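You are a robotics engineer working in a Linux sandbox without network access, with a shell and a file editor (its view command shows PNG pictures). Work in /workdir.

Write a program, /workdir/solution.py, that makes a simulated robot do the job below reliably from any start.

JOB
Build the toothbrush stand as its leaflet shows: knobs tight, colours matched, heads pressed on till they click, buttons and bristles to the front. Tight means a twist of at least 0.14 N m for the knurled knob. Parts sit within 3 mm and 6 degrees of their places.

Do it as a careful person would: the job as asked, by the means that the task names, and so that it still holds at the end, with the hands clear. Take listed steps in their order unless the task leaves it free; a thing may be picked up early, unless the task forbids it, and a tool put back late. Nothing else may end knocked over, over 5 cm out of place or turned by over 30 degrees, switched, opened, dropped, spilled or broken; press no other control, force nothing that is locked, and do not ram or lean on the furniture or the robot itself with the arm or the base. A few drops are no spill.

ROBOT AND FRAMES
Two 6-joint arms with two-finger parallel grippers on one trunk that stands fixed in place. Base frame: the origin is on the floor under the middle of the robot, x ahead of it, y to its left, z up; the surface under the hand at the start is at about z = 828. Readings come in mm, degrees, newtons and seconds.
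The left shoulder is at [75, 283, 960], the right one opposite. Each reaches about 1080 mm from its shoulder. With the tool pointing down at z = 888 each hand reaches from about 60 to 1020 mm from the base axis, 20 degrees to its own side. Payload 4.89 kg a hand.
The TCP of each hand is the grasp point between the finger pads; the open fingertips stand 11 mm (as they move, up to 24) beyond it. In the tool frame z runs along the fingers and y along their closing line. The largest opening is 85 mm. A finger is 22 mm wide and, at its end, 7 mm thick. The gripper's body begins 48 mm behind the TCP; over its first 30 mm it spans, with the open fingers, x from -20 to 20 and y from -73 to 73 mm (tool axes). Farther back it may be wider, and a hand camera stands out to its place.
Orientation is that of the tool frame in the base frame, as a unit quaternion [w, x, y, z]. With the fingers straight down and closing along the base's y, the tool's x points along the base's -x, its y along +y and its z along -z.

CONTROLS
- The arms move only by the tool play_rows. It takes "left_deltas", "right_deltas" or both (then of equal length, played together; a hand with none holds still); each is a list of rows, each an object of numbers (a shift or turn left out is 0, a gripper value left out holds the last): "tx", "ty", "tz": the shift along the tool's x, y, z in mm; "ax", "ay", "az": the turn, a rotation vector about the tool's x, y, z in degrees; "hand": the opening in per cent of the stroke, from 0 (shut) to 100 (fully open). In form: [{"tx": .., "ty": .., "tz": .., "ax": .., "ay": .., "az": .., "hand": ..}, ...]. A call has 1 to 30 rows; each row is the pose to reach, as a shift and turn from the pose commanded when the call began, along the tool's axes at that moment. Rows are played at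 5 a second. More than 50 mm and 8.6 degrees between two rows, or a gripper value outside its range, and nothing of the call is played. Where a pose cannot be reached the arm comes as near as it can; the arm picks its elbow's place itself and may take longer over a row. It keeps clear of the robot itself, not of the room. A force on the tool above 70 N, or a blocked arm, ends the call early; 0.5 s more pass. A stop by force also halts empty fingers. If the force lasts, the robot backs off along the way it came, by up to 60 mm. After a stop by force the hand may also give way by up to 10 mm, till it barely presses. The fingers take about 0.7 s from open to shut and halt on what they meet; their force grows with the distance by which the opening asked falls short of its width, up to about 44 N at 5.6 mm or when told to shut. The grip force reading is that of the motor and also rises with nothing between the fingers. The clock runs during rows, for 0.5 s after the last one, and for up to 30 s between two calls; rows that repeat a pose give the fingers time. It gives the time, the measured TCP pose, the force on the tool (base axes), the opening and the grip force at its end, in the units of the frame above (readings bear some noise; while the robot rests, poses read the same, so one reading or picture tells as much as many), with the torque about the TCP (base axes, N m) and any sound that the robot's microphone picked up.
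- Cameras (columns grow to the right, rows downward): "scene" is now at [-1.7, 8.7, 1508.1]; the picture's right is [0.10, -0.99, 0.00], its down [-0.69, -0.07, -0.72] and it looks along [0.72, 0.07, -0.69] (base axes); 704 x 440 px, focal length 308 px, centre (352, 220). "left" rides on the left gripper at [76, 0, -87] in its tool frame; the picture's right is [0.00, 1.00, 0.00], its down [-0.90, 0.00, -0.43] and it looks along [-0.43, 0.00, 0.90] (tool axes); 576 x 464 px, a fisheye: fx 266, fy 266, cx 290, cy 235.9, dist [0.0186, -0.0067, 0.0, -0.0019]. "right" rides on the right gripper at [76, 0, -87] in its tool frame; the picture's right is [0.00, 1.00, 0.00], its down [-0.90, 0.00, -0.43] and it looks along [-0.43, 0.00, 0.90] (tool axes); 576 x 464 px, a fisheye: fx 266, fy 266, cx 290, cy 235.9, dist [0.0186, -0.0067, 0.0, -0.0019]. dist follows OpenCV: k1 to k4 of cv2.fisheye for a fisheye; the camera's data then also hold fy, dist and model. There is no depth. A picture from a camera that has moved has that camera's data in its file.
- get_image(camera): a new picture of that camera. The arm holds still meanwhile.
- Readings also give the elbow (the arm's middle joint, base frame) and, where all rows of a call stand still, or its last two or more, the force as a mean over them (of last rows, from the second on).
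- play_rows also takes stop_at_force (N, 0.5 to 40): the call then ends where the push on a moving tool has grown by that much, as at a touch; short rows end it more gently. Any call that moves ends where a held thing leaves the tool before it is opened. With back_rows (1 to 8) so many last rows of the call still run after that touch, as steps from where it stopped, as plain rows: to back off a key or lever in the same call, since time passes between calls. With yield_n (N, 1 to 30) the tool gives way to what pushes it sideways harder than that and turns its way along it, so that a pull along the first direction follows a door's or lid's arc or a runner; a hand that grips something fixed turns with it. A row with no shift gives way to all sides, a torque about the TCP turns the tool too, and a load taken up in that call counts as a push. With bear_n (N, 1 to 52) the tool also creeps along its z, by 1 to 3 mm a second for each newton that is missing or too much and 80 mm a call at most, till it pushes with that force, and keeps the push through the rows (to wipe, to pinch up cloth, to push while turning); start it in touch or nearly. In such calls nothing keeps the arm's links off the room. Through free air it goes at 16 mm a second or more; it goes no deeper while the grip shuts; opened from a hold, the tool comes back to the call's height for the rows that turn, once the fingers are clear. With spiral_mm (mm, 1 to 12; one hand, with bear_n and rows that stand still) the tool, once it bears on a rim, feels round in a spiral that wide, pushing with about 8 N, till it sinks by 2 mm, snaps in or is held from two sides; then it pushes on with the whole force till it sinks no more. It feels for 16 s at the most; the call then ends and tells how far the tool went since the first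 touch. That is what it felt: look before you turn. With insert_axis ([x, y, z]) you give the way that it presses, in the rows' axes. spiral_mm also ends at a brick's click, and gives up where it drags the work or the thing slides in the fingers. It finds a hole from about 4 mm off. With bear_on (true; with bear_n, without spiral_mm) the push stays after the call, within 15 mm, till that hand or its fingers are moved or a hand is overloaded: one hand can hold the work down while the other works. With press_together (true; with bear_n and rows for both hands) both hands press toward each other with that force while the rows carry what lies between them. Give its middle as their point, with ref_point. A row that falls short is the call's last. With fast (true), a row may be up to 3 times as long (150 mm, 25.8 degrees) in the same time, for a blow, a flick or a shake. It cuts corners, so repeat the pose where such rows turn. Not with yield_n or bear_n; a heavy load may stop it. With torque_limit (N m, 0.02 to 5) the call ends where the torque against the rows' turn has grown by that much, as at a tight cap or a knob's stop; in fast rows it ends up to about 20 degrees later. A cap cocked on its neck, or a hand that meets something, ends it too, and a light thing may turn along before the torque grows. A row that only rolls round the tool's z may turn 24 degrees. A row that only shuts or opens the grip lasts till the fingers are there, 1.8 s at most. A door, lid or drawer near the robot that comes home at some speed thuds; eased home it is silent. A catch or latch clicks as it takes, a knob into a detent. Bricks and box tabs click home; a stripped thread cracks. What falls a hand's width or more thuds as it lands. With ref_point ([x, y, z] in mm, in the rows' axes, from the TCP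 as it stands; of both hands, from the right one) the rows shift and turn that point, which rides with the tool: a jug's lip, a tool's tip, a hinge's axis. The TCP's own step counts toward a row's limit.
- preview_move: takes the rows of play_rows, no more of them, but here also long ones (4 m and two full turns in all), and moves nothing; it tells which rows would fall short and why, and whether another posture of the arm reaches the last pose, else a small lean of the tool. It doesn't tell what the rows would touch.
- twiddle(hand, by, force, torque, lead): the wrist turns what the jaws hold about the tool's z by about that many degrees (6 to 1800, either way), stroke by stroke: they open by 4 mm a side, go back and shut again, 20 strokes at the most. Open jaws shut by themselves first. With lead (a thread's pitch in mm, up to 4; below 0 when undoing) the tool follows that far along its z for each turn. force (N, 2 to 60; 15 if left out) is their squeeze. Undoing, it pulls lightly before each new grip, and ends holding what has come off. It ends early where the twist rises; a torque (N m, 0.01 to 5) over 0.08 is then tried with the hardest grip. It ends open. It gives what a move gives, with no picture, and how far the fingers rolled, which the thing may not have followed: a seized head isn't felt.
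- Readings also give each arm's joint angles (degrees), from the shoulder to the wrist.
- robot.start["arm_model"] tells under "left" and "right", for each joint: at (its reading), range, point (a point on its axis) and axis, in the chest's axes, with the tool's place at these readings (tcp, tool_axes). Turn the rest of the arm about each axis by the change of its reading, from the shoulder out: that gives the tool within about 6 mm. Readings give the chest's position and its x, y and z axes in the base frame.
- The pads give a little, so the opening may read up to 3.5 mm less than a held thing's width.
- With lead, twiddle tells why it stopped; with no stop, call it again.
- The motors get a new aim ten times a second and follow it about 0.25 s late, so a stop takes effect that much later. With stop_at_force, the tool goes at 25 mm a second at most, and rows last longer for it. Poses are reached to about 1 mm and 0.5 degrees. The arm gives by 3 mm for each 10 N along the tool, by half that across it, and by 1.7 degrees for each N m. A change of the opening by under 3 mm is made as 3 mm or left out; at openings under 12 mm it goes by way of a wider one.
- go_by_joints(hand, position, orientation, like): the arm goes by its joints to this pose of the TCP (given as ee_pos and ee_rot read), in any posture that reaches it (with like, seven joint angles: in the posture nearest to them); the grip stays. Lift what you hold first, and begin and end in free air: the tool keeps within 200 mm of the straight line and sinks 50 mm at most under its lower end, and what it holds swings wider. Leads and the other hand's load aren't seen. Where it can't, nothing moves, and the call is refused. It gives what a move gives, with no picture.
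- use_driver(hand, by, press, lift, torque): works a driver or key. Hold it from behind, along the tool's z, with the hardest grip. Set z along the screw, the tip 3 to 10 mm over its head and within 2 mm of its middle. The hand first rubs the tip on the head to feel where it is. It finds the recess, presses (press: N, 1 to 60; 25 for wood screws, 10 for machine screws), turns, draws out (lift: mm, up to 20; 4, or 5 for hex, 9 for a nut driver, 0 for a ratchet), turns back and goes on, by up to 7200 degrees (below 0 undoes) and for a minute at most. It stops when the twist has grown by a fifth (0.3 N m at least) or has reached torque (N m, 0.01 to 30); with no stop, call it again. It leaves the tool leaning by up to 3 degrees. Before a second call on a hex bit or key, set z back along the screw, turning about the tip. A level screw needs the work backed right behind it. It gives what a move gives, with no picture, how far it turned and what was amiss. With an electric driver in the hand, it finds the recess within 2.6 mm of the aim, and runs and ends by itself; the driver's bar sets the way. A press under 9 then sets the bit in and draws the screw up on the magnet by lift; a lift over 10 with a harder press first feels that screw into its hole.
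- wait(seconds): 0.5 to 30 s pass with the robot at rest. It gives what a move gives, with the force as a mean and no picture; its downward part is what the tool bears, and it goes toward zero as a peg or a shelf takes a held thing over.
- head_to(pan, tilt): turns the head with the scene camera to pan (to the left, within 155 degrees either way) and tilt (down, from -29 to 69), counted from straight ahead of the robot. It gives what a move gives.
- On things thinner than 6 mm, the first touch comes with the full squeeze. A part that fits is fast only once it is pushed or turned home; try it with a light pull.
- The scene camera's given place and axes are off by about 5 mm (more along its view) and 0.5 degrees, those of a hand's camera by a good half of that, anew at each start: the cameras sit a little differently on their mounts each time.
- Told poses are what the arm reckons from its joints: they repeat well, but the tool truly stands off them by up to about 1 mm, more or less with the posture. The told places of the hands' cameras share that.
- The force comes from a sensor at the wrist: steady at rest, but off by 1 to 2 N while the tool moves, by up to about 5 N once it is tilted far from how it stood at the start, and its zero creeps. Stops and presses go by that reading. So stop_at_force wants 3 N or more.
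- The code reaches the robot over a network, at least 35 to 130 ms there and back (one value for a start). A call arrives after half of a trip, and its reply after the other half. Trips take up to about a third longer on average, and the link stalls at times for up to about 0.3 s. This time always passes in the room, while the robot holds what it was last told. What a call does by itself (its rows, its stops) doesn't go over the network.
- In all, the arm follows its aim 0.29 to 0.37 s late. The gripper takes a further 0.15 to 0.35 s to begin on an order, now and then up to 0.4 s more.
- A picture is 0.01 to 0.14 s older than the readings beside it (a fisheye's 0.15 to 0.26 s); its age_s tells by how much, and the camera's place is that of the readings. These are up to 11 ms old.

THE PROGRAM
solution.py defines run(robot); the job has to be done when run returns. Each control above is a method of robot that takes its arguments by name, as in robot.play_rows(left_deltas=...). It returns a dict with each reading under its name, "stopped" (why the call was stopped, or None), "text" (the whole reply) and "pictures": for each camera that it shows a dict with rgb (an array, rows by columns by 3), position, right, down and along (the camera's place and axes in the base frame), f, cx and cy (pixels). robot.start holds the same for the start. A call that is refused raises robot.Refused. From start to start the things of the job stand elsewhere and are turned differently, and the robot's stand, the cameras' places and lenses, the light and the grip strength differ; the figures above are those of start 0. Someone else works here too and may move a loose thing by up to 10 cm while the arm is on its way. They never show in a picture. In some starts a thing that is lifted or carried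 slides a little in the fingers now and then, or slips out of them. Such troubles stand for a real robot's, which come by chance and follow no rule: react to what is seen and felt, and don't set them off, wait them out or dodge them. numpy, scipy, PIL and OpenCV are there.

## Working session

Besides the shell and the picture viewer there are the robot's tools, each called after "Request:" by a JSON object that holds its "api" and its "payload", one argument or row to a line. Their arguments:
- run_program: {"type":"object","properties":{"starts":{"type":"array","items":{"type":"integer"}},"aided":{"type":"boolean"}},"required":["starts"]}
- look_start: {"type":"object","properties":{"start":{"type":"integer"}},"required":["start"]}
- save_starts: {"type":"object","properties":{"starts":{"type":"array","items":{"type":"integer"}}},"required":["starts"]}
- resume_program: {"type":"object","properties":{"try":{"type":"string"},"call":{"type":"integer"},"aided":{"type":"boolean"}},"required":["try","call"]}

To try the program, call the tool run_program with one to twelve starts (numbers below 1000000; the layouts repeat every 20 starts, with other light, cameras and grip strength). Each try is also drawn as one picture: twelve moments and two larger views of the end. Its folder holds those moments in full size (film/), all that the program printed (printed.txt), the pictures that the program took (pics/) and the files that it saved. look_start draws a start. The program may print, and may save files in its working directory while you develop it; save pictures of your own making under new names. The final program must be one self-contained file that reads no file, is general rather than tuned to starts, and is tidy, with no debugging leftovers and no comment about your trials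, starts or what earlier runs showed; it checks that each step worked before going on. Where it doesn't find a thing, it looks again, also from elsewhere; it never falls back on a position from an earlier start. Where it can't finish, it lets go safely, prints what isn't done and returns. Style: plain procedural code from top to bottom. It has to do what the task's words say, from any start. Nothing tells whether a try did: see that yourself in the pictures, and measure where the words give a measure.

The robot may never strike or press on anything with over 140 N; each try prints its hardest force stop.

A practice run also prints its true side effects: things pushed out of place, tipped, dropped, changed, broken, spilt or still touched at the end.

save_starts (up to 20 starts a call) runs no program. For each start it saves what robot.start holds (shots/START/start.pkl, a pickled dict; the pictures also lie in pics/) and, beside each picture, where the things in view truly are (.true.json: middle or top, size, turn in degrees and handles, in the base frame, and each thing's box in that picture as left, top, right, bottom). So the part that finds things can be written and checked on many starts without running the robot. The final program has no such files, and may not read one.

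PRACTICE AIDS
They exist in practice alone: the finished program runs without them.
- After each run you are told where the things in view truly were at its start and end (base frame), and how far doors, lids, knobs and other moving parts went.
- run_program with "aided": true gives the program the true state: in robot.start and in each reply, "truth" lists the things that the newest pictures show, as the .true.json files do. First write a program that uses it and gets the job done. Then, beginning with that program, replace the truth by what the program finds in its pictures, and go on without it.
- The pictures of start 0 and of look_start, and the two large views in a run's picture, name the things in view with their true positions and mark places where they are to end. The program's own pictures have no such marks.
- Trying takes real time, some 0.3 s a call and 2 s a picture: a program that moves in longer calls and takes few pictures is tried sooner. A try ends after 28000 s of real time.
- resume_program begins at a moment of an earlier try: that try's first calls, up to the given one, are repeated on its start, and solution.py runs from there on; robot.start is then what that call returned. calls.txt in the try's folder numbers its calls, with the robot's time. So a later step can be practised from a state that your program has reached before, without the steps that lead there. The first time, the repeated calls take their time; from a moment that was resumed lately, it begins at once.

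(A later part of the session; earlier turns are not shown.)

```bash
cd /workdir && cat src/f_find.py src/g_survey.py
```

```text
# ---------------------------------------------------------------- finding the parts

def blend(views, grid, name):
    """How well the named colour fits at the grid's points, averaged over the views that see them."""
    total, seen = 0.03, 0.1
    for view in views:
        free = sample(view, grid, "free")
        total, seen = total + sample(view, grid, name) * free, seen + free
    return smooth(total / seen, 1)


def floor_grid(centre, spread, cell):
    grid = level_grid(centre, spread, spread, cell)
    grid[..., 2] = floor_under(grid)
    return grid


def peaks(grid, score, apart, least):
    """The best few places on a grid, some way apart."""
    score, found = score.copy(), []
    while len(found) < 6 and score.max() > least:
        found.append((grid.reshape(-1, 3)[score.argmax()].copy(), score.max()))
        score[np.linalg.norm((grid - found[-1][0])[..., :2], axis=2) < apart] = -1
    return found


def spot_tray(views, near, colour):
    """A tray of the given colour."""
    grid = level_grid(np.r_[near[:2], state["table"] + TRAY_RIM - 4], 270, 300, 3.0)
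    inside = blend(views, grid, colour)
    outside = 1 - inside
    rim = [(sign * TRAY_HALF[0], across, sign, 0) for sign in (-1, 1) for across in (-80, -50, -20, 10, 30)]
    rim += [(along, -TRAY_HALF[1], 0, -1) for along in range(-105, 106, 30)]
    probes = [(layer, along + out * x, across + out * y)
              for along, across, x, y in rim for layer, out in ((inside, -7), (outside, 6))]
    at, yaw, score = match(grid, probes, range(-120, -59, 2))
    return {"at": np.r_[at[:2], state["table"]], "yaw": yaw} if score > 0.7 else None


def room_beside(views, tray):
    """How far from the tray's middle the bare counter reaches on the leaflet's side."""
    grid = level_grid(np.array([-200.0, 0, 0]), 54, 70, 2.0)[::-1]
    bare = blend(views, tray["at"] + grid @ yaw_axes(tray["yaw"]).T, "wood").mean(1)
    return -grid[np.argmax(np.r_[bare[:-1] < 0.7, True]), 0, 0] - 8


def spot_plate(views, near, spread):
    """Where the plate may be if it lies level, its foot as high as the given point."""
    grid = level_grid(near + UP * SIZE["plate"][1], spread + 130, spread + 130, 2.5)
    wood = blend(views, grid, "bamboo")
    bare = 1 - wood
    probes = [(wood, along, across) for along in (-115, -92, -45, 0, 45, 92, 115) for across in (-19, 19)]
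    probes += [(bare, along, across) for along in (-92, -30, 30, 92) for across in (-31, 31)]
    probes += [(bare, along, across) for along in (-127, 127) + DISCS for across in (-4, 4)]
    at, yaw, score = match(grid, probes, range(-180, 0, 3))
    return [(at - UP * SIZE["plate"][1], yaw_axes(yaw))] if score > 0.6 else []


def body_likeness(views, part, feet, axis):
    """How well a handle, head or beaker with its foot at each of the points fits the views."""
    profile = np.array(PROFILE[part["kind"]])
    colour = part.get("colour", "teal")
    heights = {"handle": (35, 55, 108, 122), "head": (4, 14, 26), "beaker": (8, 42, 78)}[part["kind"]]
    total, seen = 0.0, 0.3
    for view in views:
        for height in heights:
            centres = feet + height * axis
            aside = unit(np.cross(axis, centres - view["place"]))
            inner, outer = 0.5 * np.interp(height, *profile.T) * aside, (SIZE[part["kind"]][0] + 5) * aside
            fit = sum(sample(view, centres + side * inner, colour) - 0.7 * sample(view, centres + side * outer, colour)
                      for side in (-1, 1)) / 2
            free = sample(view, centres, "free")
            total, seen = total + fit * free, seen + free
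    return smooth(total / seen, 1)


def top_likeness(views, kind, feet):
    """How well the bright top of a spacer, knob or beaker with its foot at each of the points fits the views."""
    cell = feet[1, 0, 0] - feet[0, 0, 0]
    inner, outer = {"spacer": (3.9, 7.8), "knob": (-1, 9.7), "beaker": (23.5, 28.0)}[kind]
    radii = np.linalg.norm(level_grid(np.zeros(3), round(outer + 3), round(outer + 3), cell), axis=2)
    pattern = (np.clip(outer - radii + 0.5, 0, 1) * np.clip(radii - inner + 0.5, 0, 1)).astype(np.float32)
    pattern -= pattern.mean()
    tops, total, seen = feet + UP * SIZE[kind][1], 0.01, 0.04
    for view in views:
        free, rgb = sample(view, tops, "free"), sample(view, tops)
        bright = rgb[..., 1] * sample(view, tops, "teal") if kind == "beaker" else rgb.min(2)
        total, seen = total + np.sqrt(np.clip(bright, 0, 0.75)) * free, seen + free
    picture = np.pad((total / seen).astype(np.float32), len(pattern) // 2, mode="edge")
    contrast = cv2.matchTemplate(picture, pattern, cv2.TM_CCORR) / (pattern ** 2).sum()
    return cv2.matchTemplate(picture, pattern, cv2.TM_CCOEFF_NORMED) * np.clip(contrast / 0.12, 0, 1)


def ruled_out(part, at, axes):
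    """Whether the part, put there, would be inside another or where the fingers have found nothing."""
    others = [shape for known in state["parts"] if known is not part and "at" in known and not known.get("held")
              for shape in part_blocks(known)]
    points = at + np.outer((0.25, 0.5, 0.75), axes[:, 2]) * SIZE[part["kind"]][1]
    return ((bool(others) and distances(points, np.array(others)).min() < 1)
            or any(np.linalg.norm(points[1] - miss) < 8 for miss in part.get("missed", ())[1:]))


def find_upright(views, part, near, spread):
    """Looks for the part standing near a point; notes where it is and returns whether it was found."""
    kind = part["kind"]
    if kind == "plate":
        guesses = spot_plate(views, near, spread)
        play = (8, 8, 15, 8, 8, 5) if part.get("fallen") and len(views) > 1 else (8, 8, 5, 0.3, 0.3, 5)
    else:
        slim = kind in ("handle", "head")
        feet = floor_grid(near, spread + SIZE[kind][0] + 4, 2.0 if slim else 1.0)
        likeness = body_likeness(views, part, feet, UP) if slim else top_likeness(views, kind, feet)
        axes = yaw_axes(yaw_of(part) if "axes" in part else -90.0)
        guesses = [(foot, axes) for foot, _ in peaks(feet, likeness, SIZE[kind][0] + 5, 0.25 if kind in PROFILE else 0.4)]
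        play = (8, 8, 4, 6, 6, 0) if kind == "beaker" and part.get("fallen") else (8, 8, 0, 0, 0, 0)
    for at, axes in guesses:
        if not ruled_out(part, at, axes):
            trial = dict(part, axes=axes)
            at, axes, share, _ = fit_outline(views, outline_of(trial), at, axes, play,
                                             (8, 4, 2) if kind in PROFILE or kind == "plate" else (3, 1.5))
            if share > 0.4:
                part.update(at=at, axes=axes)
                return True
    return False


def streak_likeness(layers, kind, direction):
    """How well the streaky shine of a spacer or knob that lies that way fits each view's layers at each point."""
    length, half = SIZE[kind][1], {"spacer": 5.0, "knob": 7.5}[kind]
    offsets = level_grid(np.zeros(3), length // 2 + 14, length // 2 + 14, 1.0) @ yaw_axes(direction)
    along, across = np.abs(offsets[..., 0]), np.abs(offsets[..., 1])
    zones = [(along < length / 2 - 1) & (across < half) & (side * offsets[..., 1] >= 0) & (end * offsets[..., 0] >= 0)
             for side in (-1, 1) for end in (-1, 1)]
    zones.append((np.abs(along - length / 2 - 9) < 4) & (across < half))
    zones.append((along < length / 2) & (np.abs(across - half - 9) < 2))
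    c, s, _ = heading(direction)
    total, seen = 0.0, 0.3
    for slope_x, slope_y, grey, free in layers:
        crosswise, lengthwise = np.minimum(np.abs([slope_y * c - slope_x * s, slope_x * c + slope_y * s]) / 0.12, 1)
        total, seen = total + (crosswise - 1.5 * lengthwise) * grey * free, seen + free
    means = [cv2.filter2D((total / seen).astype(np.float32), -1, (zone / zone.sum()).astype(np.float32)) for zone in zones]
    return np.min(means[:4], 0) - np.maximum(np.max(means[4:], 0), 0)


def spot_lying(views, part, near, spread):
    """Where the part may lie on its side: its middle and the way its axis points."""
    kind = part["kind"]
    radius, length = SIZE[kind]
    grid = floor_grid(near, spread + length / 2, 2.0 if kind in PROFILE else 1.0) + UP * radius
    if kind not in PROFILE:
        layers = []
        for view in views:
            slopes = np.gradient(smooth(np.sqrt(np.clip(sample(view, grid).mean(2), 0, 1)), 0.6))
            layers.append((*slopes, sample(view, grid, "grey"), sample(view, grid, "free")))
        directions = np.arange(0, 180, 6 if kind == "spacer" else 10)
        scores = np.array([streak_likeness(layers, kind, direction) for direction in directions])
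        ways = directions[scores.argmax(0)].ravel()
        return [(at, ways[np.linalg.norm(grid - at, axis=2).argmin()], score)
                for at, score in peaks(grid, scores.max(0), length, 0.13)]
    heights, radii = np.array(PROFILE[kind]).T
    inside = blend(views, grid, part.get("colour", "teal"))
    outside = 1 - inside
    probes = [(outside, height - length / 2, across) for height in (-7, heights[-1] + 12) for across in (-3, 0, 3)]
    for height in np.linspace(4, heights[-1] - 4, 7):
        for side in (-1, 1):
            radius = np.interp(height, heights, radii)
            probes += [(inside, height - length / 2, side * 0.5 * radius), (outside, height - length / 2, side * (radius + 5))]
    found = []
    for _ in range(3):
        at, direction, score = match(grid, probes, range(0, 360, 6))
        if score < 0.68:
            break
        found.append((at, direction, score))
        inside[np.linalg.norm((grid - at)[..., :2], axis=2) < length / 2] = 0
    return found


def find_lying(views, part, near, spread):
    """Looks for the part lying near a point; notes where it is and returns whether it was found."""
    kind = part["kind"]
    length = SIZE[kind][1]
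    for middle, direction, _ in spot_lying(views, part, near, spread):
        axes = lying_axes(direction)
        fits = [(middle - axes[:, 2] * length / 2, axes, 1.0, 0)]
        if kind in PROFILE:
            other_end = fits[0][0] + axes[:, 2] * (PROFILE[kind][-1][0] + 2), lying_axes(direction + 180)
            fits = [fit_outline(views, outline_of(dict(part, axes=axes)), *guess, (8, 8, 6, 10, 10, 10), (8, 5, 3, 1.5))
                    for guess in (fits[0][:2], other_end)]
        at, axes, share, _ = max(fits, key=lambda fit: fit[3])
        if share > 0.45 and not ruled_out(part, at, axes):
            part.update(at=at, axes=axes)
            return True
    return False


def find_anyhow(views, part, near, spread):
    """Looks for the part near a point, however it may have come to rest."""
    if part["kind"] == "plate":
        return any(find_upright(views, part, np.r_[near[:2], state["table"] + height], spread) for height in (12, 88))
    return find_upright(views, part, near, spread) or find_lying(views, part, near, spread)


def end_darkness(views, part, height):
    """How dark the middle of one end of a part looks, from 0 to 1; middling if no view shows that end."""
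    outward = part["axes"][:, 2] * (1 if height else -1)
    centre = part["at"] + height * part["axes"][:, 2]
    points = circle(centre, 0.15 * SIZE[part["kind"]][0], 8, part["axes"])[0][None]
    around = circle(centre, 0.65 * SIZE[part["kind"]][0], 16, part["axes"])[0][None]
    if part["kind"] == "beaker":
        around = circle(middle_of(part), SIZE["beaker"][0], 16, part["axes"])[0][None]
    shares = [sample(view, points).mean() / (np.median(sample(view, around).mean(2)) + 0.02) for view in views
              if unit(view["place"] - centre) @ outward > 0.3 and sample(view, points, "free").min() > 0.5]
    return 1 - min(np.median(shares), 1) if shares else 0.3


def facing(views, part):
    """The yaw of an upright handle or head, told by its button's label or its bristles if they are seen."""
    handle = part["kind"] == "handle"
    ways = np.array([heading(angle) for angle in range(0, 360, 2)])
    heights = np.array([70, 75, 80, 97] if handle else [60, 61.5, 63])
    grid = part["at"] + heights[:, None, None] * UP + ways * (13.2 if handle else 10.0)
    total, seen = 0.0, 0.2
    for view in views:
        weight = sample(view, grid, "free") * np.clip(4 * (unit(view["place"] - grid) * ways).sum(2) - 0.6, 0, 1)
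        mark = sample(view, grid, "grey") * (1 - sample(view, grid, part["colour"])) if handle else sample(view, grid, "bristle")
        total, seen = total + (mark * weight).sum(0), seen + weight.sum(0)
    share = total / seen
    score = np.mean([np.roll(share, step) for step in range(-9, 10)], 0) - np.mean(
        [np.roll(share, side * step) for step in range(14, 24) for side in (-1, 1)], 0)
    if score.max() < 0.15:
        return yaw_of(part)
    steps = score.argmax() + np.arange(-15, 16)
    weights = np.maximum(share[steps % 180] - 0.25 * score.max(), 0)
    return wrap(2 * (weights @ steps) / weights.sum() + 90)


# ---------------------------------------------------------------- surveying

CALIBRATION_LOOKS = ((0, 0, 170), (0, -28, 140), (70, 0, 115), (100, 22, 120),
                     (0, 12, 115), (-70, 25, 120), (-120, 0, 115), (-40, -15, 125))
TRAY_LOOKS = {"left": ((0, 0, 150), (70, 0, 150), (-20, -20, 170)),
              "right": ((0, -20, 190), (40, -30, 170), (-40, -30, 170))}
SEARCH_LOOKS = ((0, -15, 200), (65, 0, 180), (-50, -20, 180))
SEAT_LOOKS = ((40, -20, 120), (-40, -20, 120))
CLOSE_LOOKS = ((135, -25, 120), (45, -25, 120), (0, 10, 110), (-45, -25, 120), (-135, -25, 120))


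def find_base():
    """Finds the base roughly, with the head's camera or else with a hand's."""
    base = spot_base(make_view(state["robot"].start["pictures"]["scene"]))
    for hand, sideways in (("right", 0), ("left", 0), ("right", -200), ("left", 200)):
        if base is None:
            base = spot_base(look_around(hand, (720, sideways, state["table"]), ((0, 0, 330),))[0])
    if base is None:
        raise Trouble("the base was not found")
    state["base"] = base


def calibrate(hand):
    """Looks at the discs from many sides to find the camera's true place on the hand."""
    for _ in range(3):
        views = look_around(hand, on_base(0), CALIBRATION_LOOKS[:1])
        state["base"] = spot_base(views[0]) or state["base"]
        if fit_mount(hand, views + look_around(hand, on_base(0), CALIBRATION_LOOKS[1:])):
            return
    raise Trouble("the base could not be measured")


def survey_tray(hand, colour, parts):
    """Finds the tray on the hand's side of the base, and the parts in it."""
    side, views, tray = 1 if hand == "left" else -1, [], None
    for aside, ahead in ((280, 0), (340, -90), (220, 90)):
        if tray is None:
            point = on_base(36) + (ahead, side * aside, 0)
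            views += look_around(hand, point, ((0, -10, 270),))
            tray = spot_tray(views, point, colour)
    if tray is None:
        raise Trouble("the %s tray was not found" % hand)
    state["trays"][hand] = tray
    if hand == "left":
        tray["room"] = room_beside(views, tray)
    views = look_around(hand, tray["at"] + UP * (10 if hand == "left" else 60), TRAY_LOOKS[hand])
    for part in parts:
        near = tray["at"] + UP * (TRAY_RIM if part["kind"] == "plate" else 0)
        part["last seen"] = near
        part["lost"] = not find_upright(views, part, near, 140)
        if part["kind"] in HOLDERS and not part["lost"]:
            state["holders"].append(post(part["at"], *HOLDERS[part["kind"]]))


def face_by_row(parts):
    """Handles and heads that stand in a row in their tray face across that row."""
    standing = [part for part in parts if "at" in part]
    tray = yaw_axes(state["trays"]["right"]["yaw"])
    slopes = []
    for first, second in itertools.combinations(standing, 2):
        along, across, _ = (first["at"] - second["at"]) @ tray
        if first["kind"] == second["kind"] and abs(across) < 0.1 * abs(along):
            slopes.append(np.degrees(np.arctan(across / along)))
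    for part in standing:
        part["axes"] = tray @ yaw_axes(np.median(slopes) if slopes else 0.0)


def survey():
    """Calibrates both hands' cameras on the base and finds the trays and all the parts."""
    brushes = parts_of("handle") + parts_of("head")
    others = [part for kind in ("plate", "beaker", "spacer", "knob") for part in parts_of(kind)]
    find_base()
    calibrate("right")
    survey_tray("right", "grey", brushes)
    face_by_row(brushes)
    calibrate("left")
    survey_tray("left", "black", others)
    for part in state["parts"]:
        if part["lost"]:
            search(part)


def nearer_hand(point):
    spare = {hand: arm_shape(hand, make_pose(np.r_[point[:2], state["table"] + 200], 0))[0] for hand in state["mount"]}
    return state["working"] if spare[state["working"]] > 60 else max(spare, key=spare.get)


def examine(part):
    """Looks at a roughly found part from all round: just where it is, which end is which, where it faces."""
    kind, middle = part["kind"], middle_of(part)
    views = look_around(nearer_hand(middle), middle, CLOSE_LOOKS)
    if not find_anyhow(views, part, middle, 25):
        return False
    if kind == "knob" or (kind == "beaker" and not upright(part)):
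        foot, top = (end_darkness(views, part, height) for height in (0, SIZE[kind][1]))
        if (top > foot) == (kind == "knob"):
            turn_over(part)
    moved = part.get("fallen") or np.linalg.norm(part["at"] - part["last seen"]) > 4
    if kind in ("handle", "head") and upright(part) and moved:
        part["axes"] = yaw_axes(facing(views, part))
    return True


def search(part):
    """Looks for a part where it was last seen, then all over the work area; returns whether it was found."""
    last = part["last seen"] = part.pop("at", part["last seen"])
    sweep = [on_base(36) + (ahead, aside, 0) for ahead in (-140, 90) for aside in (-460, -230, 0, 230, 420)]
    for point in [last] + sorted(sweep, key=lambda point: np.linalg.norm(point - last)):
        point = np.r_[point[:2], state["table"] + 40]
        try:
            if find_anyhow(look_around(nearer_hand(point), point, SEARCH_LOOKS), part, point, 150) and examine(part):
                part.update(lost=False, fallen=not upright(part))
                return True
        except Trouble as trouble:
            print("Looking elsewhere:", trouble)
        part.pop("at", None)
    return False


def follow_stand(views, guesses=()):
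    """Measures the stand anew, from where it was and from any guesses; returns whether the views showed it."""
    base = state["base"]
    before = base["at"], yaw_axes(base["yaw"])
    fits = [fit_outline(views, stand_outline, *guess, (8, 8, 0, 0, 0, 3), (6, 3, 1.5)) for guess in (before, *guesses)]
    at, axes, _, count = max(fits, key=lambda fit: fit[3])
    if count < 45:
        return False
    base["at"], base["yaw"] = at, bearing(axes[:, 0])
    for part in state["parts"]:
        if part.get("placed"):
            part["at"] = at + axes @ before[1].T @ (part["at"] - before[0])
            part["axes"] = axes @ before[1].T @ part["axes"]
    return True


def locate_stand(hand):
    """Looks for the stand from farther off, in case it has been moved; returns the views taken."""
    views, level = [], UP * SEAT["plate"][0]
    for yaw in (0, 50, -50):
        views += look_around(hand, on_base(36) + level + (30, 0, 0), ((yaw, -20, 170),))
        if parts_of("plate", placed=True):
            ends = heading(state["base"]["yaw"])
            guesses = [(at - level, yaw_axes(bearing(axes[:, 0] * (axes[:, 0] @ ends))))
                       for at, axes in spot_plate(views, on_base(0) + level, 110)]
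        else:
            guesses = [(base["at"], yaw_axes(base["yaw"])) for base in [spot_base(views[-1])] if base]
        if follow_stand(views, guesses):
            break
    return views
```

```bash
cd /workdir && cat src/h_plan.py src/j_main.py src/dev.txt
```

```text
# ---------------------------------------------------------------- choosing a grip
# A grip is the foot and the axes of a part in the tool frame. A target is the point where the
# foot is to end, how far above it the way down begins, the yaws allowed (None: any) and the
# part's lean (0: it stands, 90 either way: it lies).

def wide(part):
    """The opening with which the fingers pass the part."""
    return GRASP[part["kind"]][2] + (14 if part["kind"] in ("handle", "head") else 18)


def grasps(part):
    """The poses from which the part could be taken, each with how awkward it is."""
    kind, at, axes = part["kind"], part["at"], part["axes"]
    height, depth, width = GRASP[kind]
    radius, length = SIZE[kind]
    lying = abs(axes[2, 2]) < 0.7
    if kind == "plate":
        options = [((along, 0, height), abs(along) / 40, bearing(way * axes[:, 0]),
                    tilt - np.degrees(np.arcsin(way * axes[2, 0])))
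                   for along in (0, -45, 45, -70, 70) for way in (-1, 1) for tilt in (0, -10, 10)]
    elif upright(part):
        row = yaw_of(part) if kind == "head" else rim_through(part)  # the fingers have to close along this
        yaws = yaw_of(part) + np.arange(0, 360, 15) if row is None else (row - 90, row + 90)
        options = [((0, 0, height), 0, yaw, tilt) for tilt in (0, -10, 10, -20, 20, -30, 30, -38) for yaw in yaws]
    elif lying:
        options = [((0, 0, height), number, bearing(way * axes[:, 2]), tilt) for way in (-1, 1)
                   for number, height in enumerate(FALLEN_GRASPS[kind]) for tilt in range(-35, 56, 10)]
    else:
        options = [((0, 0, length - height), 0, yaw, tilt) for yaw in range(0, 360, 30) for tilt in (-35, 55)]
    beyond = fingertip(width) - depth if kind == "plate" or upright(part) else 2.0
    floor = floor_under(middle_of(part))
    for offset, cost, yaw, tilt in options:
        point = at + axes @ offset
        corner = beyond * np.cos(np.radians(tilt)) + 11 * abs(np.sin(np.radians(tilt)))
        point[2] = corner + max(floor + 2.5, point[2] - (3 + 0.45 * radius if lying else corner))
        for yaw in wrap(yaw) + np.array([-360, 0, 360]):
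            if abs(yaw) < 200:
                pose = make_pose(point, yaw, tilt)
                pose[:3] -= (fingertip(width) - beyond) * tool_axes(pose)[:, 2]
                yield pose, cost + (not lying) * abs(tilt) / 15 + (yaw / 100) ** 2


def grip_at(part, place, axes):
    return axes.T @ (part["at"] - place), axes.T @ part["axes"]


def pose_for(grip, foot, yaw, lean=0.0):
    """The pose with that yaw in which the gripped part stands upright, or leans, with its foot at the point."""
    offset, axes = grip
    pose = make_pose(foot, yaw, wrap(np.degrees(np.arctan2(axes[0, 2], -axes[2, 2])) + lean))
    pose[:3] -= tool_axes(pose) @ offset
    return pose


def tool_yaws(grip, yaws):
    """The tool's yaws that give the gripped part one of the yaws allowed."""
    if yaws is None:
        return np.arange(-180.0, 181.0, 15.0)
    own = bearing(tool_axes(pose_for(grip, np.zeros(3), 0)) @ grip[1][:, 0])
    options = np.add.outer(wrap(np.array(yaws) - own), (-360, 0, 360)).ravel()
    return options[np.abs(options) < 200]


def rating(hand, pose, rise, balls, blocks):
    """What it costs in reach, room and tilt to come down on a pose; infinite if it can't be done."""
    spare = min(arm_shape(hand, pose)[0], arm_shape(hand, raised(pose, rise))[0])
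    if abs(pose[4]) > 70 or spare < 2 or clearance(hand, pose, balls, blocks)[1] < 1.5:
        return np.inf
    gap = min(clearance(hand, raised(pose, height), balls, blocks)[1] for height in (12, 40))
    return np.inf if gap < 3 else max(0, 25 - spare) / 15 + max(0, 14 - gap) / 3 + (pose[4] / 42) ** 2


def clear_height(part, pose):
    """How far above a grasp the fingertips are clear of the part's top."""
    radius, height = SIZE[part["kind"]]
    top = middle_of(part)[2] + max(height / 2 * abs(part["axes"][2, 2]), radius)
    return max(30.0, top + 42 - pose[2])


def best_placing(hand, part, grip, targets, blocks, start_yaw, limit=np.inf):
    """The cheapest way to bring a gripped part to one of the targets: cost, target, tool yaw."""
    best = (limit, None, None)
    for number, (foot, rise, yaws, lean) in enumerate(targets):
        balls = gripper_shape(wide(part))
        if lean:
            balls = np.r_[balls, load_shape(dict(part, grip=grip))]
        options = [(0.15 * number + (yaw / 100) ** 2 + abs(yaw - start_yaw) / 200, yaw) for yaw in tool_yaws(grip, yaws)]
        for cost, yaw in sorted(options):
            if cost < best[0]:
                cost += rating(hand, pose_for(grip, foot, yaw, lean), rise + 12, balls, blocks)
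                best = min(best, (cost, targets[number], yaw), key=lambda option: option[0])
    return best


def times_tried(part, pose):
    """How often the part has been reached for in much this way."""
    return sum(np.linalg.norm(pose[:3] - tried[:3]) < 12 and abs(wrap(2 * (pose[3] - tried[3]))) < 50
               and abs(pose[4] - tried[4]) < 15 for tried in part.get("tried", ()))


def choose_grip(part, targets):
    """The best hand, grasp pose, target and yaw at the target; None if there is no way."""
    blocks = obstacles([part])
    options = [(cost + 0.8 * (hand != state["working"]) + 3 * times_tried(part, pose), hand, pose)
               for pose, cost in grasps(part) for hand in state["mount"]]
    best, plan, hopeless = np.inf, None, set()
    for cost, hand, pose in sorted(options, key=lambda option: option[0]):
        if cost >= best:
            break
        if (hand, pose[4]) in hopeless:
            continue
        cost += rating(hand, pose, clear_height(part, pose), gripper_shape(wide(part)), blocks)
        if cost < best:
            grip = grip_at(part, pose[:3], tool_axes(pose))
            more, target, yaw = best_placing(hand, part, grip, targets, blocks, pose[3], best - cost)
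            if target is not None:
                best, plan = cost + more, (hand, pose, target, yaw)
            elif plan is None and part["kind"] in ("spacer", "knob", "beaker") and upright(part):
                hopeless.add((hand, pose[4]))
    return plan


def pressing_pose(hand, point):
    """Where the hand's shut fingers can hold the tray down, as near the point as may be."""
    blocks = obstacles()
    spots = level_grid(point, 140, 140, 10.0).reshape(-1, 3)
    spots[:, 2] = floor_under(spots)
    spots = spots[(spots[:, 2] == state["table"] + TRAY_FLOOR) & (distances(spots + UP * 16, blocks).min(0) > 12)]
    for spot in sorted(spots, key=lambda spot: np.linalg.norm(spot - point)):
        outward = bearing(spot - state["shoulder"][hand])
        for tilt, turn in itertools.product((0, -20, -35, -43, -50), (0, -15, 15)):
            pose = make_pose(spot + UP * (4 - 11 * np.sin(np.radians(tilt))), outward + turn, tilt)
            pose[:3] -= fingertip(0) * tool_axes(pose)[:, 2]
            if rating(hand, pose, 40, gripper_shape(0), blocks) < np.inf:
                return pose
    raise Trouble("there is no way to hold the tray down")


def seat_target(part):
    """The part's place on the stand."""
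    kind, yaw = part["kind"], state["base"]["yaw"]
    height, entry = SEAT[kind]
    yaws = {"plate": (yaw, yaw + 180), "handle": (yaw,), "head": (yaw,)}.get(kind)
    return on_base(part["along"], height), entry, yaws, 0


def resting_targets(part, lying=False):
    """Free places on the counter in front of the base, where either hand can take a part up again."""
    left, right = (state["trays"][hand]["at"] for hand in ("left", "right"))
    blocks = obstacles([part])[1:]
    spots = np.array([left + share * (right - left) + (ahead, 0, 0)
                      for share in np.arange(0.25, 0.76, 0.05) for ahead in (-110, -85, -60, -30, 0, 30)])
    room = distances(spots + UP * 10, blocks).min(0) - SIZE[part["kind"]][0]
    merit = np.minimum(room, 50) - 0.1 * np.abs(spots[:, 1])
    spots = [spots[number] for number in np.argsort(-merit)[:6] if room[number] > 15]
    if lying:
        return [(spot + UP * (SIZE[part["kind"]][0] + 4), 15.0, None, lean) for spot in spots for lean in (-90, 90)]
    return [(spot, 15.0, None, 0) for spot in spots]


# ---------------------------------------------------------------- the job

def begin(robot):
    state.clear()
    start, hands = robot.start, ("left", "right")
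    parts = [{"kind": kind} for kind in ("spacer", "spacer", "plate", "knob", "knob")]
    parts += [{"kind": kind, "colour": colour} for kind in ("handle", "head") for colour in COLOURS]
    state.update(robot=robot, reply=start, parts=parts + [{"kind": "beaker"}], shapes={}, trays={}, holders=[], busy=[],
                 table=828.0, working=None, mount={hand: np.zeros(6) for hand in hands},
                 shoulder={hand: np.add(start["chest position"], start["arm_model"][hand]["point"][0]) for hand in hands})


def build():
    """The leaflet's steps. What rests on a part that is missing is left out."""
    survey()
    rods = sorted(RODS, key=lambda along: -on_base(along)[1])
    for kind, order, places in (("spacer", 1, rods), ("plate", 0, [0.0]), ("knob", 0, rods)):
        parts = [part for part in parts_of(kind) if not part["lost"]]
        parts.sort(key=lambda part: (rim_through(part) is not None, -part["at"][order]))
        parts += parts_of(kind, lost=True)
        for along, part in zip(places, parts):
            install(part, along)
            if not part.get("placed"):
                return
    discs = sorted(zip(DISCS, state["base"]["colours"]), key=lambda disc: -on_base(disc[0])[1])
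    for along, colour in discs:
        install(parts_of("handle", colour=colour)[0], along)
    for along, colour in discs:
        if parts_of("handle", colour=colour, done=True):
            install(parts_of("head", colour=colour)[0], along)
    install(parts_of("beaker")[0], RING)


def withdraw():
    """Puts down what is still held and takes the hand out of the way."""
    for part in state["parts"]:
        if part.get("held"):
            shift(part["held"], UP * (state["table"] - in_hand(part)[2]), stop_at_force=4)
            let_go(part)
    park(state["working"])


def run(robot):
    begin(robot)
    for stage in (build, withdraw):
        try:
            stage()
        except Trouble as trouble:
            print("Stopped:", trouble)
    missing = [name_of(part) for part in state["parts"] if not part.get("done")]
    print("Not done: " + ", ".join(missing) if missing else "The stand is built.")


import pickle,inspect as _insp,time as _time
OUT=open('out.txt','w'); KEPT=[]; FITS=[]
def say(*a): _print(f"{state['reply']['time']:6.1f}",*a,file=OUT); OUT.flush()
def r1(x,n=1): return np.round(np.asarray(x,float),n).tolist()
def dump(): pickle.dump(dict(views=KEPT,truth=state['robot'].start.get('truth'),mount=state['mount'],trays=state['trays'],table=state['table']),open('data.pkl','wb'))
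def look(camera):
    r=state["robot"].get_image(camera=camera); picture=r["pictures"][camera]; state['LT']=r.get('truth')
    v=make_view(picture) if camera == "scene" else hand_view(camera, picture)
    k={a:b for a,b in v.items() if a not in('rgb','free')}
    k.update(png=cv2.imencode('.png',picture['rgb'],[cv2.IMWRITE_PNG_COMPRESSION,1])[1],free=np.packbits(v['free']>0),truth=r.get('truth'),hand=camera,time=state['reply']['time'],
             tag='/'.join(f.function for f in _insp.stack(0)[1:3]),part=state.get('DEVPART'),parts=pickle.loads(pickle.dumps(state['parts'])),base=dict(state.get('base',{})))
    KEPT.append(k); return v
def true_of(part):
    c=[t for t in (state.get('LT') or []) if part['kind'] in t['name'] and part.get('colour','') in t['name'] and 'tray' not in t['name']]
    if not c or 'at' not in part: return ''
    mid=part['at']+part['axes'][:,2]*SIZE[part['kind']][1]/2
    t=min(c,key=lambda t:np.linalg.norm(t['centre']-mid))
    return f"err {r1(mid-t['centre'])} yaw {wrap(yaw_of(part)-t['yaw']):.1f} lean {np.degrees(np.arccos(min(1,part['axes'][2,2]))):.1f}/{t['tilt']}"
def fits():
    s=' '.join(f'{a:.2f}({b})' for a,b in FITS); FITS.clear(); return s
def hook(name,after):
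    f=globals()[name]
    def g(*a,**k):
        try: r=f(*a,**k)
        except Trouble as e: say('  !',name,e,fits()); raise
        after(r,*a,**k); return r
    globals()[name]=g
def status(h): return f"{r1(pose_of(h))} F={r1(force_on(h))} op={opening_of(h):.1f}"
def _call(r,name,**k):
    extra=[l for l in r['text'].split('\n') if l and not any(l.startswith(p) for p in('time','left_','right_','chest','head ','truth','left joints allow','right joints allow'))]
    extra=[l for l in extra if 'changed by as much as was asked' not in l]
    if extra: say('    >',name,extra)
    if name=='twiddle': say('    twiddled',status(k['hand']),r[k['hand']+'_ft_torque'])
hook('call',_call)
LAST=[None]
hook('fit_outline',lambda r,*a,**k:(FITS.append((r[2],r[3])),LAST.__setitem__(0,r[0])))
hook('fit_mount',lambda r,h,v:(FITS.clear(),say('mount',h,r,r1(state['mount'][h],2),r1(state['base']['at']),round(state['base']['yaw'],2))))
hook('spot_tray',lambda r,*a:say('tray',r and (r1(r['at']),r['yaw'])))
hook('find_upright',lambda r,v,p,*a:say(' find',name_of(p),r,r1(p.get('at',0)),true_of(p),fits(),f'v{len(KEPT)-1}'))
hook('measure_grip',lambda r,v,p:say(' grip',r1(p['grip'][0]),true_of(p),fits(),f'v{len(KEPT)-1}'))
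hook('follow_stand',lambda r,*a:say(' stand',r,r1(state['base']['at']),round(state['base']['yaw'],2),fits()))
hook('inspect',lambda r,v,p:say(' inspect',name_of(p),p['placed'],p['done'],r1(p['at']-seat_target(p)[0]),true_of(p),'z',round(LAST[0][2]-seat_target(p)[0][2],1),fits(),f'v{len(KEPT)-1}'))
hook('aim',lambda r,v,p:p['kind']=='head' and say(' aim',r1(r-seat_target(p)[0]),fits()))
hook('find_lying',lambda r,v,p,*a:say(' lying',name_of(p),r,r1(p.get('at',0)),r1(p['axes'][:,2],2) if r else '',true_of(p),fits(),f'v{len(KEPT)-1}'))
hook('examine',lambda r,p:say(' examined',r,true_of(p),r1(p['axes'][:,2],2)))
hook('choose_grip',lambda r,p,t:say(' plan',r and (r[0],r1(r[1],0),round(r[3]),r1(r[2][0],0),r[2][3])))
hook('poise',lambda r,p,f,*a:say(' poise miss',r1(f-in_hand(p)),status(p['held'])))
hook('feel_down',lambda r,p,l,f:say(' down',f,'N left',round(r,1),status(p['held'])))
hook('take',lambda r,h,*a:say(' took',r,status(h)))
hook('roll',lambda r,h,by,**k:k and say('  roll',round(by),status(h),r[h+'_ft_torque'],r[h+'_gripper_force']))
hook('press_head',lambda r,p:say(' pressed',status(p['held'])))
hook('travel',lambda r,*a,**k:None)
_print=print
def print(*a,**k):
    if not k: say('PRINT',*a)
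    _print(*a,**k)
_install=install
def install(part,along):
    state['DEVPART']=[p is part for p in state['parts']].index(True); say('INSTALL',name_of(part),along,f'cpu {_time.process_time():.0f}'); _install(part,along); dump()
_recover=recover
def recover(part): say('RECOVER',status(state['working'])); _recover(part)
_run=run
def run(robot):
    try: _run(robot); say('END')
    finally: dump()
```

```bash
cd /workdir && cat src/i_handle.py
```

```text
# ---------------------------------------------------------------- taking and placing

NUDGES = [np.zeros(3)] * 2 + [radius * heading(angle + first) for radius, first in ((1.6, 0), (3.0, 30))
                              for angle in (0, 180, 60, -120, -60, 120)]
GRIP_PLAY = {  # how far a part may well sit off in the fingers: ahead, aside, up, and turned about those
    "spacer": (0.7, 0.7, 3, 0, 0, 0), "knob": (0.7, 0.7, 3, 0, 0, 0), "plate": (4, 3, 2, 0.5, 4, 2),
    "handle": (1.5, 1.5, 3, 0.5, 1.5, 0), "head": (1, 1.5, 2, 0.5, 0.5, 0), "beaker": (3, 1.5, 2, 0.5, 2, 0),
}
SEAT_PLAY = {  # the same on the stand
    "spacer": (0.7, 0.7, 3, 0, 0, 0), "knob": (0.5, 0.5, 4, 0, 0, 0), "plate": (4, 4, 4, 2, 2, 2),
    "handle": (0.4, 0.4, 4, 1, 1, 0), "head": (1.5, 1.5, 3, 0.3, 0.3, 0), "beaker": (3, 3, 3, 6, 6, 0),
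}
SEATED_WITHIN = {"spacer": 12.0, "plate": 5.0, "handle": 5.0, "knob": 2.8, "head": 3.0, "beaker": 2.5}


def holds(hand, part):
    return -3.6 < opening_of(hand) - GRASP[part["kind"]][2] < 4


def in_hand(part):
    """Notes and returns where the held part's foot now is."""
    place, axes = measured(part["held"])
    part["at"], part["axes"] = place + axes @ part["grip"][0], axes @ part["grip"][1]
    return part["at"]


def look_again(hand, part):
    """Looks at a part from just above, and at the beaker if it is near; returns how far they have moved."""
    views, before = [look(hand)], part["at"]
    if not find_upright(views, part, before, 25):
        raise Trouble("the %s is not where it was" % name_of(part))
    moved = np.linalg.norm(part["at"] - before)
    for beaker in parts_of("beaker", placed=False, lost=False):
        before = beaker["at"]
        if beaker is not part and np.linalg.norm(before - part["at"]) < 220 and find_upright(views, beaker, before, 105):
            moved = max(moved, np.linalg.norm(beaker["at"] - before))
    return moved


def take(hand, part, pose, fresh):
    """Grips the part, after one more look unless it was just seen. Returns False if things have moved."""
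    use(hand)
    height, before = clear_height(part, pose), part["at"]
    above = raised(pose, height)
    if not fresh and part["kind"] == "head" and pose[4] > 5:  # from straight above it would hide itself
        above = within_reach(hand, make_pose(above, pose[3]), 3)
    travel(hand, above, wide(part))
    if not fresh and look_again(hand, part) > 6:
        return False
    pose = pose + np.r_[part["at"] - before, 0, 0]
    part.setdefault("tried", []).append(pose)
    if abs(above[4] - pose[4]) > 1:
        glide(hand, [raised(pose, height)])
    glide(hand, [raised(pose, height - 14), pose], step=14, stop_at_force=10)
    set_opening(hand, 0)
    if not holds(hand, part):
        part.setdefault("missed", []).append(middle_of(part))
        raise Trouble("the fingers missed the %s" % name_of(part))
    offset, axes = grip_at(part, *measured(hand))
    squared = Rotation.align_vectors([axes[:, 2] * (1, 0, 1)], [axes[:, 2]])[0].as_matrix()
    part.update(held=hand, grip=(offset * (1, 0, 1), squared @ axes))  # the pads centre and square it
    return True


def lift(hand, height):
    glide(hand, [within_reach(hand, raised(pose_of(hand), height), 0)], step=15 if len(carried(hand)) else 25)


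def sideways_lean(hand):
    return np.degrees(np.arcsin(measured(hand)[1][2, 1]))


def rock(hand, part, by, rise):
    """Leans the hand sideways about the foot of the part in its fingers, and raises it."""
    move = np.array([UP * rise, heading(pose_of(hand)[3]) * by]) @ measured(hand)[1]
    count, pivot = int(abs(by) / 8) + 1, part["grip"][0] + 9 * part["grip"][1][:, 2]
    if play(hand, [make_row(*move * k / count) for k in range(1, count + 1)], ref_point=pivot.tolist())["stopped"]:
        raise Trouble("the %s hand was stopped while rocking the %s" % (hand, name_of(part)))


def rock_out(hand, part):
    """Pulls at a wedged part and rocks it from side to side, with a new grip for each stroke, till it is free."""
    for way in (1, -1) * 10:
        rise = 7.0
        rock(hand, part, 0, rise)
        for _ in range(14):
            loose, far_enough = np.linalg.norm(force_on(hand)) < 7, way * sideways_lean(hand) > 24
            if loose and rise > 24:
                return
            if far_enough and not loose:
                break
            more = np.clip(0.4 * (force_on(hand)[2] + 20), -3, 8)
            rock(hand, part, 0 if far_enough else 7 * way, more)
            rise += more
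        rock(hand, part, -9 * way, -8)
        set_opening(hand, 30)
        rock(hand, part, 0, 8 - rise)
        set_opening(hand, 0)
    raise Trouble("the %s is stuck" % name_of(part))


def work_loose(part):
    """Gets a gripped part off the tray's rim, while the other hand holds the tray down."""
    hand, helper, foot = part["held"], other(part["held"]), part["at"]
    state["busy"] = [post(foot, 35, 80), post(foot + UP * 80, 100, 400)]
    try:
        pose = pressing_pose(helper, foot)
        travel(helper, raised(pose, 40), 0)
        glide(helper, [raised(pose, 8), raised(pose, -10)])
        for _ in range(5):
            shift(helper, -UP * np.clip(0.3 * (48 - force_on(helper)[2]), -8, 8))
        rock_out(hand, part)
    except Trouble:
        part["held"] = False
        set_opening(hand, 45)
        raise
    finally:
        rock(hand, part, -sideways_lean(hand), 25)
        lift(helper, 70)
        park(helper)
        state["busy"] = []


def measure_grip(view, part):
    """Measures how the part sits in the fingers, if the view shows it."""
    hand = part["held"]
    in_hand(part)
    at, axes, share, _ = fit_outline([view], outline_of(part), part["at"], part["axes"], GRIP_PLAY[part["kind"]],
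                                     (5, 2.5, 1.5), yaw_axes(pose_of(hand)[3]))
    if share > 0.25:
        part.update(at=at, axes=axes)
        part["grip"] = grip_at(part, *measured(hand))


def poise(part, foot, yaw, yaws):
    """Brings the held part upright, its foot to the point, turned to whichever yaw allowed is nearest."""
    hand, plate = part["held"], part["kind"] == "plate"
    if yaws is not None:
        yaw = min(tool_yaws(part["grip"], yaws), key=lambda option: abs(option - yaw), default=yaw)
    glide(hand, [pose_for(part["grip"], foot, yaw)], step=20)
    for _ in range(3):
        miss, twist = foot - in_hand(part), plate * (yaw - pose_of(hand)[3])
        if np.hypot(miss[0], miss[1]) + 1.85 * abs(twist) < (0.85 if plate else 0.65):
            break
        if plate:
            glide(hand, [pose_of(hand) + np.r_[miss, twist, 0]])
        else:
            shift(hand, miss)


def feel_down(part, level, force):
    """Lowers the held part till it touches; returns how far above the level its foot then is."""
    hand = part["held"]
    shift(hand, UP * (level - in_hand(part)[2]), stop_at_force=force)
    if not holds(hand, part):
        raise Trouble("the %s slipped out" % name_of(part))
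    return in_hand(part)[2] - level


def hover(part, yaw):
    """Carries the held part to just above its place, finding the stand anew if need be; returns a view from there."""
    hand, kind = part["held"], part["kind"]
    for again in (False, True):
        if again:
            locate_stand(hand)
        foot, entry, _, _ = seat_target(part)
        pose = pose_for(part["grip"], foot + UP * (entry + 12), yaw)
        if kind == "plate":  # held beside the discs, so as not to hide them
            pose[:3] -= 70 * heading(yaw + 90) * np.sign(heading(yaw + 90)[0])
        travel(hand, pose)
        view = look(hand)
        if follow_stand([view]) or kind == "beaker":  # the beaker hides most of the stand
            break
    return view


def aim(view, part):
    """Measures the held part in the view; returns where its foot is to go."""
    measure_grip(view, part)
    foot = seat_target(part)[0]
    if part["kind"] == "head":
        handle = parts_of("handle", colour=part["colour"])[0]
        at, axes, share, _ = fit_outline([view], outline_of(handle), seat_target(handle)[0], np.eye(3),
                                         (1.5, 1.5, 0, 0.7, 0.7, 0), (5, 2.5, 1.5))
        if share > 0.3:
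            foot = at + axes[:, 2] * SEAT["head"][0]
    return foot


def insert(part, yaw):
    """Carries the held part to the stand and lowers it into its place, feeling for the way in."""
    hand, kind = part["held"], part["kind"]
    foot = aim(hover(part, yaw), part)
    _, entry, yaws, _ = seat_target(part)
    if kind == "plate":
        glide(hand, [pose_for(part["grip"], foot + UP * (entry + 12), yaw)])
    for attempt, nudge in enumerate(NUDGES):
        if attempt == 1 and kind != "plate":
            view = look(hand)
            follow_stand([view])
            foot = aim(view, part)
        poise(part, foot + UP * (entry + 3) + yaw_axes(yaw) @ nudge, yaw, yaws)
        if kind == "plate" and not plate_starts(part, foot[2] + entry):
            short = entry
        else:
            short = feel_down(part, foot[2] - 3, 4) - 3
        if 2 < short < entry - 12:  # well in, but rubbing: give way sideways and push harder
            shift(hand, 0.3 * force_on(hand) * (1, 1, 0))
            short = feel_down(part, foot[2] - 3, 9) - 3
        if short < SEATED_WITHIN[kind]:
            return
        lift(hand, entry + 4 - short)
    raise Trouble("the %s does not go into its place" % name_of(part))


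def plate_starts(part, level):
    """Lowers the plate a little way onto the rods; returns whether both have entered."""
    hand, lean = part["held"], part["grip"][1][:, 2]
    short = feel_down(part, level - 6, 3)
    measure_grip(look(hand), part)
    return short < 2.5 and np.degrees(np.linalg.norm(part["grip"][1][:, 2] - lean)) < 1.2


def let_go(part):
    """Opens the fingers and lifts them clear of the part."""
    hand = part["held"]
    in_hand(part)
    part["held"] = False
    set_opening(hand, wide(part))
    lift(hand, clear_height(part, pose_of(hand)))


def set_down(part, target, yaw):
    """Stands or lays the held part on the counter."""
    foot, _, _, lean = target
    travel(part["held"], pose_for(part["grip"], foot + UP * 22, yaw, lean))
    feel_down(part, foot[2] - 14, 4)
    let_go(part)
    part["at"][2] = foot[2]
    part["lost"] = bool(part.get("fallen"))
    if not lean:
        part["axes"] = yaw_axes(yaw_of(part))


def inspect(views, part):
    """Notes whether the views show the part on its seat (placed); it is done if it is also fast there."""
    kind = part["kind"]
    seat, square = seat_target(part)[0] - UP * TRAVEL.get(kind, 0) * part.get("fast", 0), yaw_axes(state["base"]["yaw"])
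    reaches = (12, 6, 3, 1.5) if kind == "beaker" else (6, 3, 1.5)
    at, axes, share, _ = fit_outline(views, outline_of(dict(part, axes=square)), seat, square, SEAT_PLAY[kind], reaches)
    there = np.linalg.norm((at - seat)[:2]) < 4 and abs(at[2] - seat[2]) < 5 + TRAVEL.get(kind, 0)
    part["placed"] = bool(share > 0.3 and there and axes[2, 2] > 0.998)
    part["done"] = part["placed"] and part.get("fast", kind not in TRAVEL)
    if part["placed"]:
        part.update(at=np.r_[at[:2], seat[2]], axes=axes)


def press_head(part):
    """Presses the head, which rests on its shaft, down till it clicks."""
    if not part.get("held"):
        hand, pose, _, _ = plan_for(part, seat_target(part))
        take(hand, part, pose, True)
    hand, state["clicked"] = part["held"], False
    for push in (TRAVEL["head"] + 8, 7, 6, 5, 5, 4, 4):
        shift(hand, -UP * push, step=6)
        if state["clicked"] or force_on(hand)[2] > 50:
            break
    shift(hand, UP * 0.5 * max(force_on(hand)[2], 0), step=8)
    part["fast"] = state["clicked"]


def roll(hand, by, **options):
    count = int(np.ceil(abs(by) / 24))
    return play(hand, [make_row((0, 0, 0), (0, 0, by * k / count)) for k in range(1, count + 1)], **options)


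def room_to_turn(knob):
    """The hand that can best turn the knob, the middle of the yaws open to it, and their span."""
    blocks, point = obstacles([knob]), on_base(knob["along"], SEAT["knob"][0] + 28)
    balls, sweeps = gripper_shape(32), {}
    for hand in state["mount"]:
        yaws = [yaw for yaw in range(-230, 231, 5)
                if min(np.subtract(clearance(hand, make_pose(point, yaw), balls, blocks), (3, 4))) > 0]
        sweeps[hand] = max(np.split(yaws, np.flatnonzero(np.diff(yaws) > 5) + 1), key=len)
    hand = max(sweeps, key=lambda hand: len(sweeps[hand]) + 20 * (hand == state["working"] and len(sweeps[hand]) > 30))
    if len(sweeps[hand]) < 16:
        raise Trouble("there is no room to turn the knob")
    return hand, (sweeps[hand][0] + sweeps[hand][-1]) / 2, min(312.0, np.ptp(sweeps[hand]) - 10)


def tighten(knob):
    """Spins the knob down its rod with long, light strokes, then twists it tight."""
    hand, middle, sweep = room_to_turn(knob)
    if knob.get("held") == hand and abs(pose_of(hand)[4]) < 3:
        knob["held"] = False
        set_opening(hand, 32)
    else:
        if knob.get("held"):
            let_go(knob)
        use(hand)
        yaw = np.clip(0, middle - sweep / 2, middle + sweep / 2)
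        travel(hand, within_reach(hand, make_pose(on_base(knob["along"], SEAT["knob"][0] + 63), yaw), 0), 32)
        follow_stand([look(hand)])
        pose = make_pose(on_base(knob["along"], SEAT["knob"][0] + 28), yaw)
        glide(hand, [raised(pose, 22), pose], step=12, stop_at_force=10)
    point, turned, stopped = on_base(knob["along"], SEAT["knob"][0] + 28), 0.0, None
    while turned + sweep < 5.3 * 360 and not stopped:
        roll(hand, pose_of(hand)[3] - middle - sweep / 2)
        glide(hand, [make_pose(point - UP * turned / 360, middle + sweep / 2)])
        if set_opening(hand, 20) < 20.4:
            knob["placed"] = False
            raise Trouble("the knob is not on its rod")
        stopped = roll(hand, sweep, torque_limit=0.1)["stopped"]
        turned += middle + sweep / 2 - pose_of(hand)[3]
        set_opening(hand, 32)
    roll(hand, pose_of(hand)[3] - middle)
    glide(hand, [make_pose(point - UP * turned / 360, middle)])
    for _ in range(3):
        knob["done"] = "torque asked" in call("twiddle", hand=hand, by=900, lead=1.0, torque=0.2)["text"]
        if knob["done"]:
            break
    knob["at"] = on_base(knob["along"], SEAT["knob"][0] - TRAVEL["knob"])
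    lift(hand, 45)
    if not knob["done"]:
        raise Trouble("the knob does not get tight")


def plan_for(part, seat):
    """How to take the part: straight to its seat if possible, else to a place from where that will be."""
    standing = upright(part) or part["kind"] == "plate"
    plan = choose_grip(part, [seat]) if standing else None
    plan = plan or choose_grip(part, resting_targets(part))
    if not plan and not standing:
        plan = choose_grip(part, resting_targets(part, lying=True))
    if not plan:
        raise Trouble("there is no way to take the %s" % name_of(part))
    return plan


def advance(part, fresh):
    """Takes the part a step on: to a better place for a new grip, or to its seat, where it is made fast."""
    kind, seat = part["kind"], seat_target(part)
    if not part.get("placed"):
        hand, pose, target, yaw = plan_for(part, seat)
        if not take(hand, part, pose, fresh):
            return
        if rim_through(part) is not None:
            work_loose(part)
        lift(hand, 35)
        if target is not seat:
            set_down(part, target, yaw)
            return
        insert(part, yaw)
        in_hand(part)
        part["placed"] = True
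    if kind == "knob":
        tighten(part)
        return
    if kind == "head":
        press_head(part)
    if part.get("held"):
        let_go(part)
    views = [look(state["working"])]
    if kind == "beaker":
        views += locate_stand(state["working"])
    inspect(views, part)
    if not part["done"]:
        raise Trouble("the %s is not seen to be home" % name_of(part))


def recover(part):
    """Frees the hand after a mishap, and finds out where the stand is and whether the part is on it."""
    hand, kind = state["working"], part["kind"]
    call("wait", seconds=1.0)
    seat, entry, _, _ = seat_target(part)
    if part.get("held"):
        in_hand(part)
    near_seat = "at" in part and np.linalg.norm((part["at"] - seat)[:2]) < 60
    if part.get("held") and holds(hand, part) and not part.get("placed"):
        lift(hand, max(25, near_seat * (seat[2] + entry + 12 - part["at"][2])))
        targets = resting_targets(part) + resting_targets(part, lying=True)
        _, target, yaw = best_placing(hand, part, part["grip"], targets, obstacles(), pose_of(hand)[3])
        if target is not None:
            part["fallen"] = part.get("fallen") or bool(target[3])
            set_down(part, target, yaw)
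            locate_stand(hand)
            return
        feel_down(part, state["table"], 4)
    part.update(fallen=bool(part.get("fallen") or part.get("held") or near_seat), held=False, lost=True)
    set_opening(hand, max(wide(part), opening_of(hand)))
    lift(hand, 60)
    if near_seat:
        views = locate_stand(hand)
        if not (kind == "knob" and part.get("placed")):  # the fingers tell better whether a knob is still on
            inspect(views + look_around(hand, seat + UP * SIZE[kind][1] / 2, SEAT_LOOKS), part)
        part["lost"] = not part["placed"]


def install(part, along):
    """Brings a part to its place on the stand and makes it fast; tries again after a mishap."""
    part["along"], mishap, deadline = along, False, state["reply"]["time"] + 700
    for _ in range(12):
        if state["reply"]["time"] > deadline:
            break
        try:
            if mishap:
                recover(part)
            mishap, fresh = False, part["lost"]
            if part.get("done") or (part["lost"] and not search(part)):
                return
            advance(part, fresh)
        except Trouble as trouble:
            print("Mishap:", trouble)
            mishap = True
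    if mishap:
        recover(part)
```

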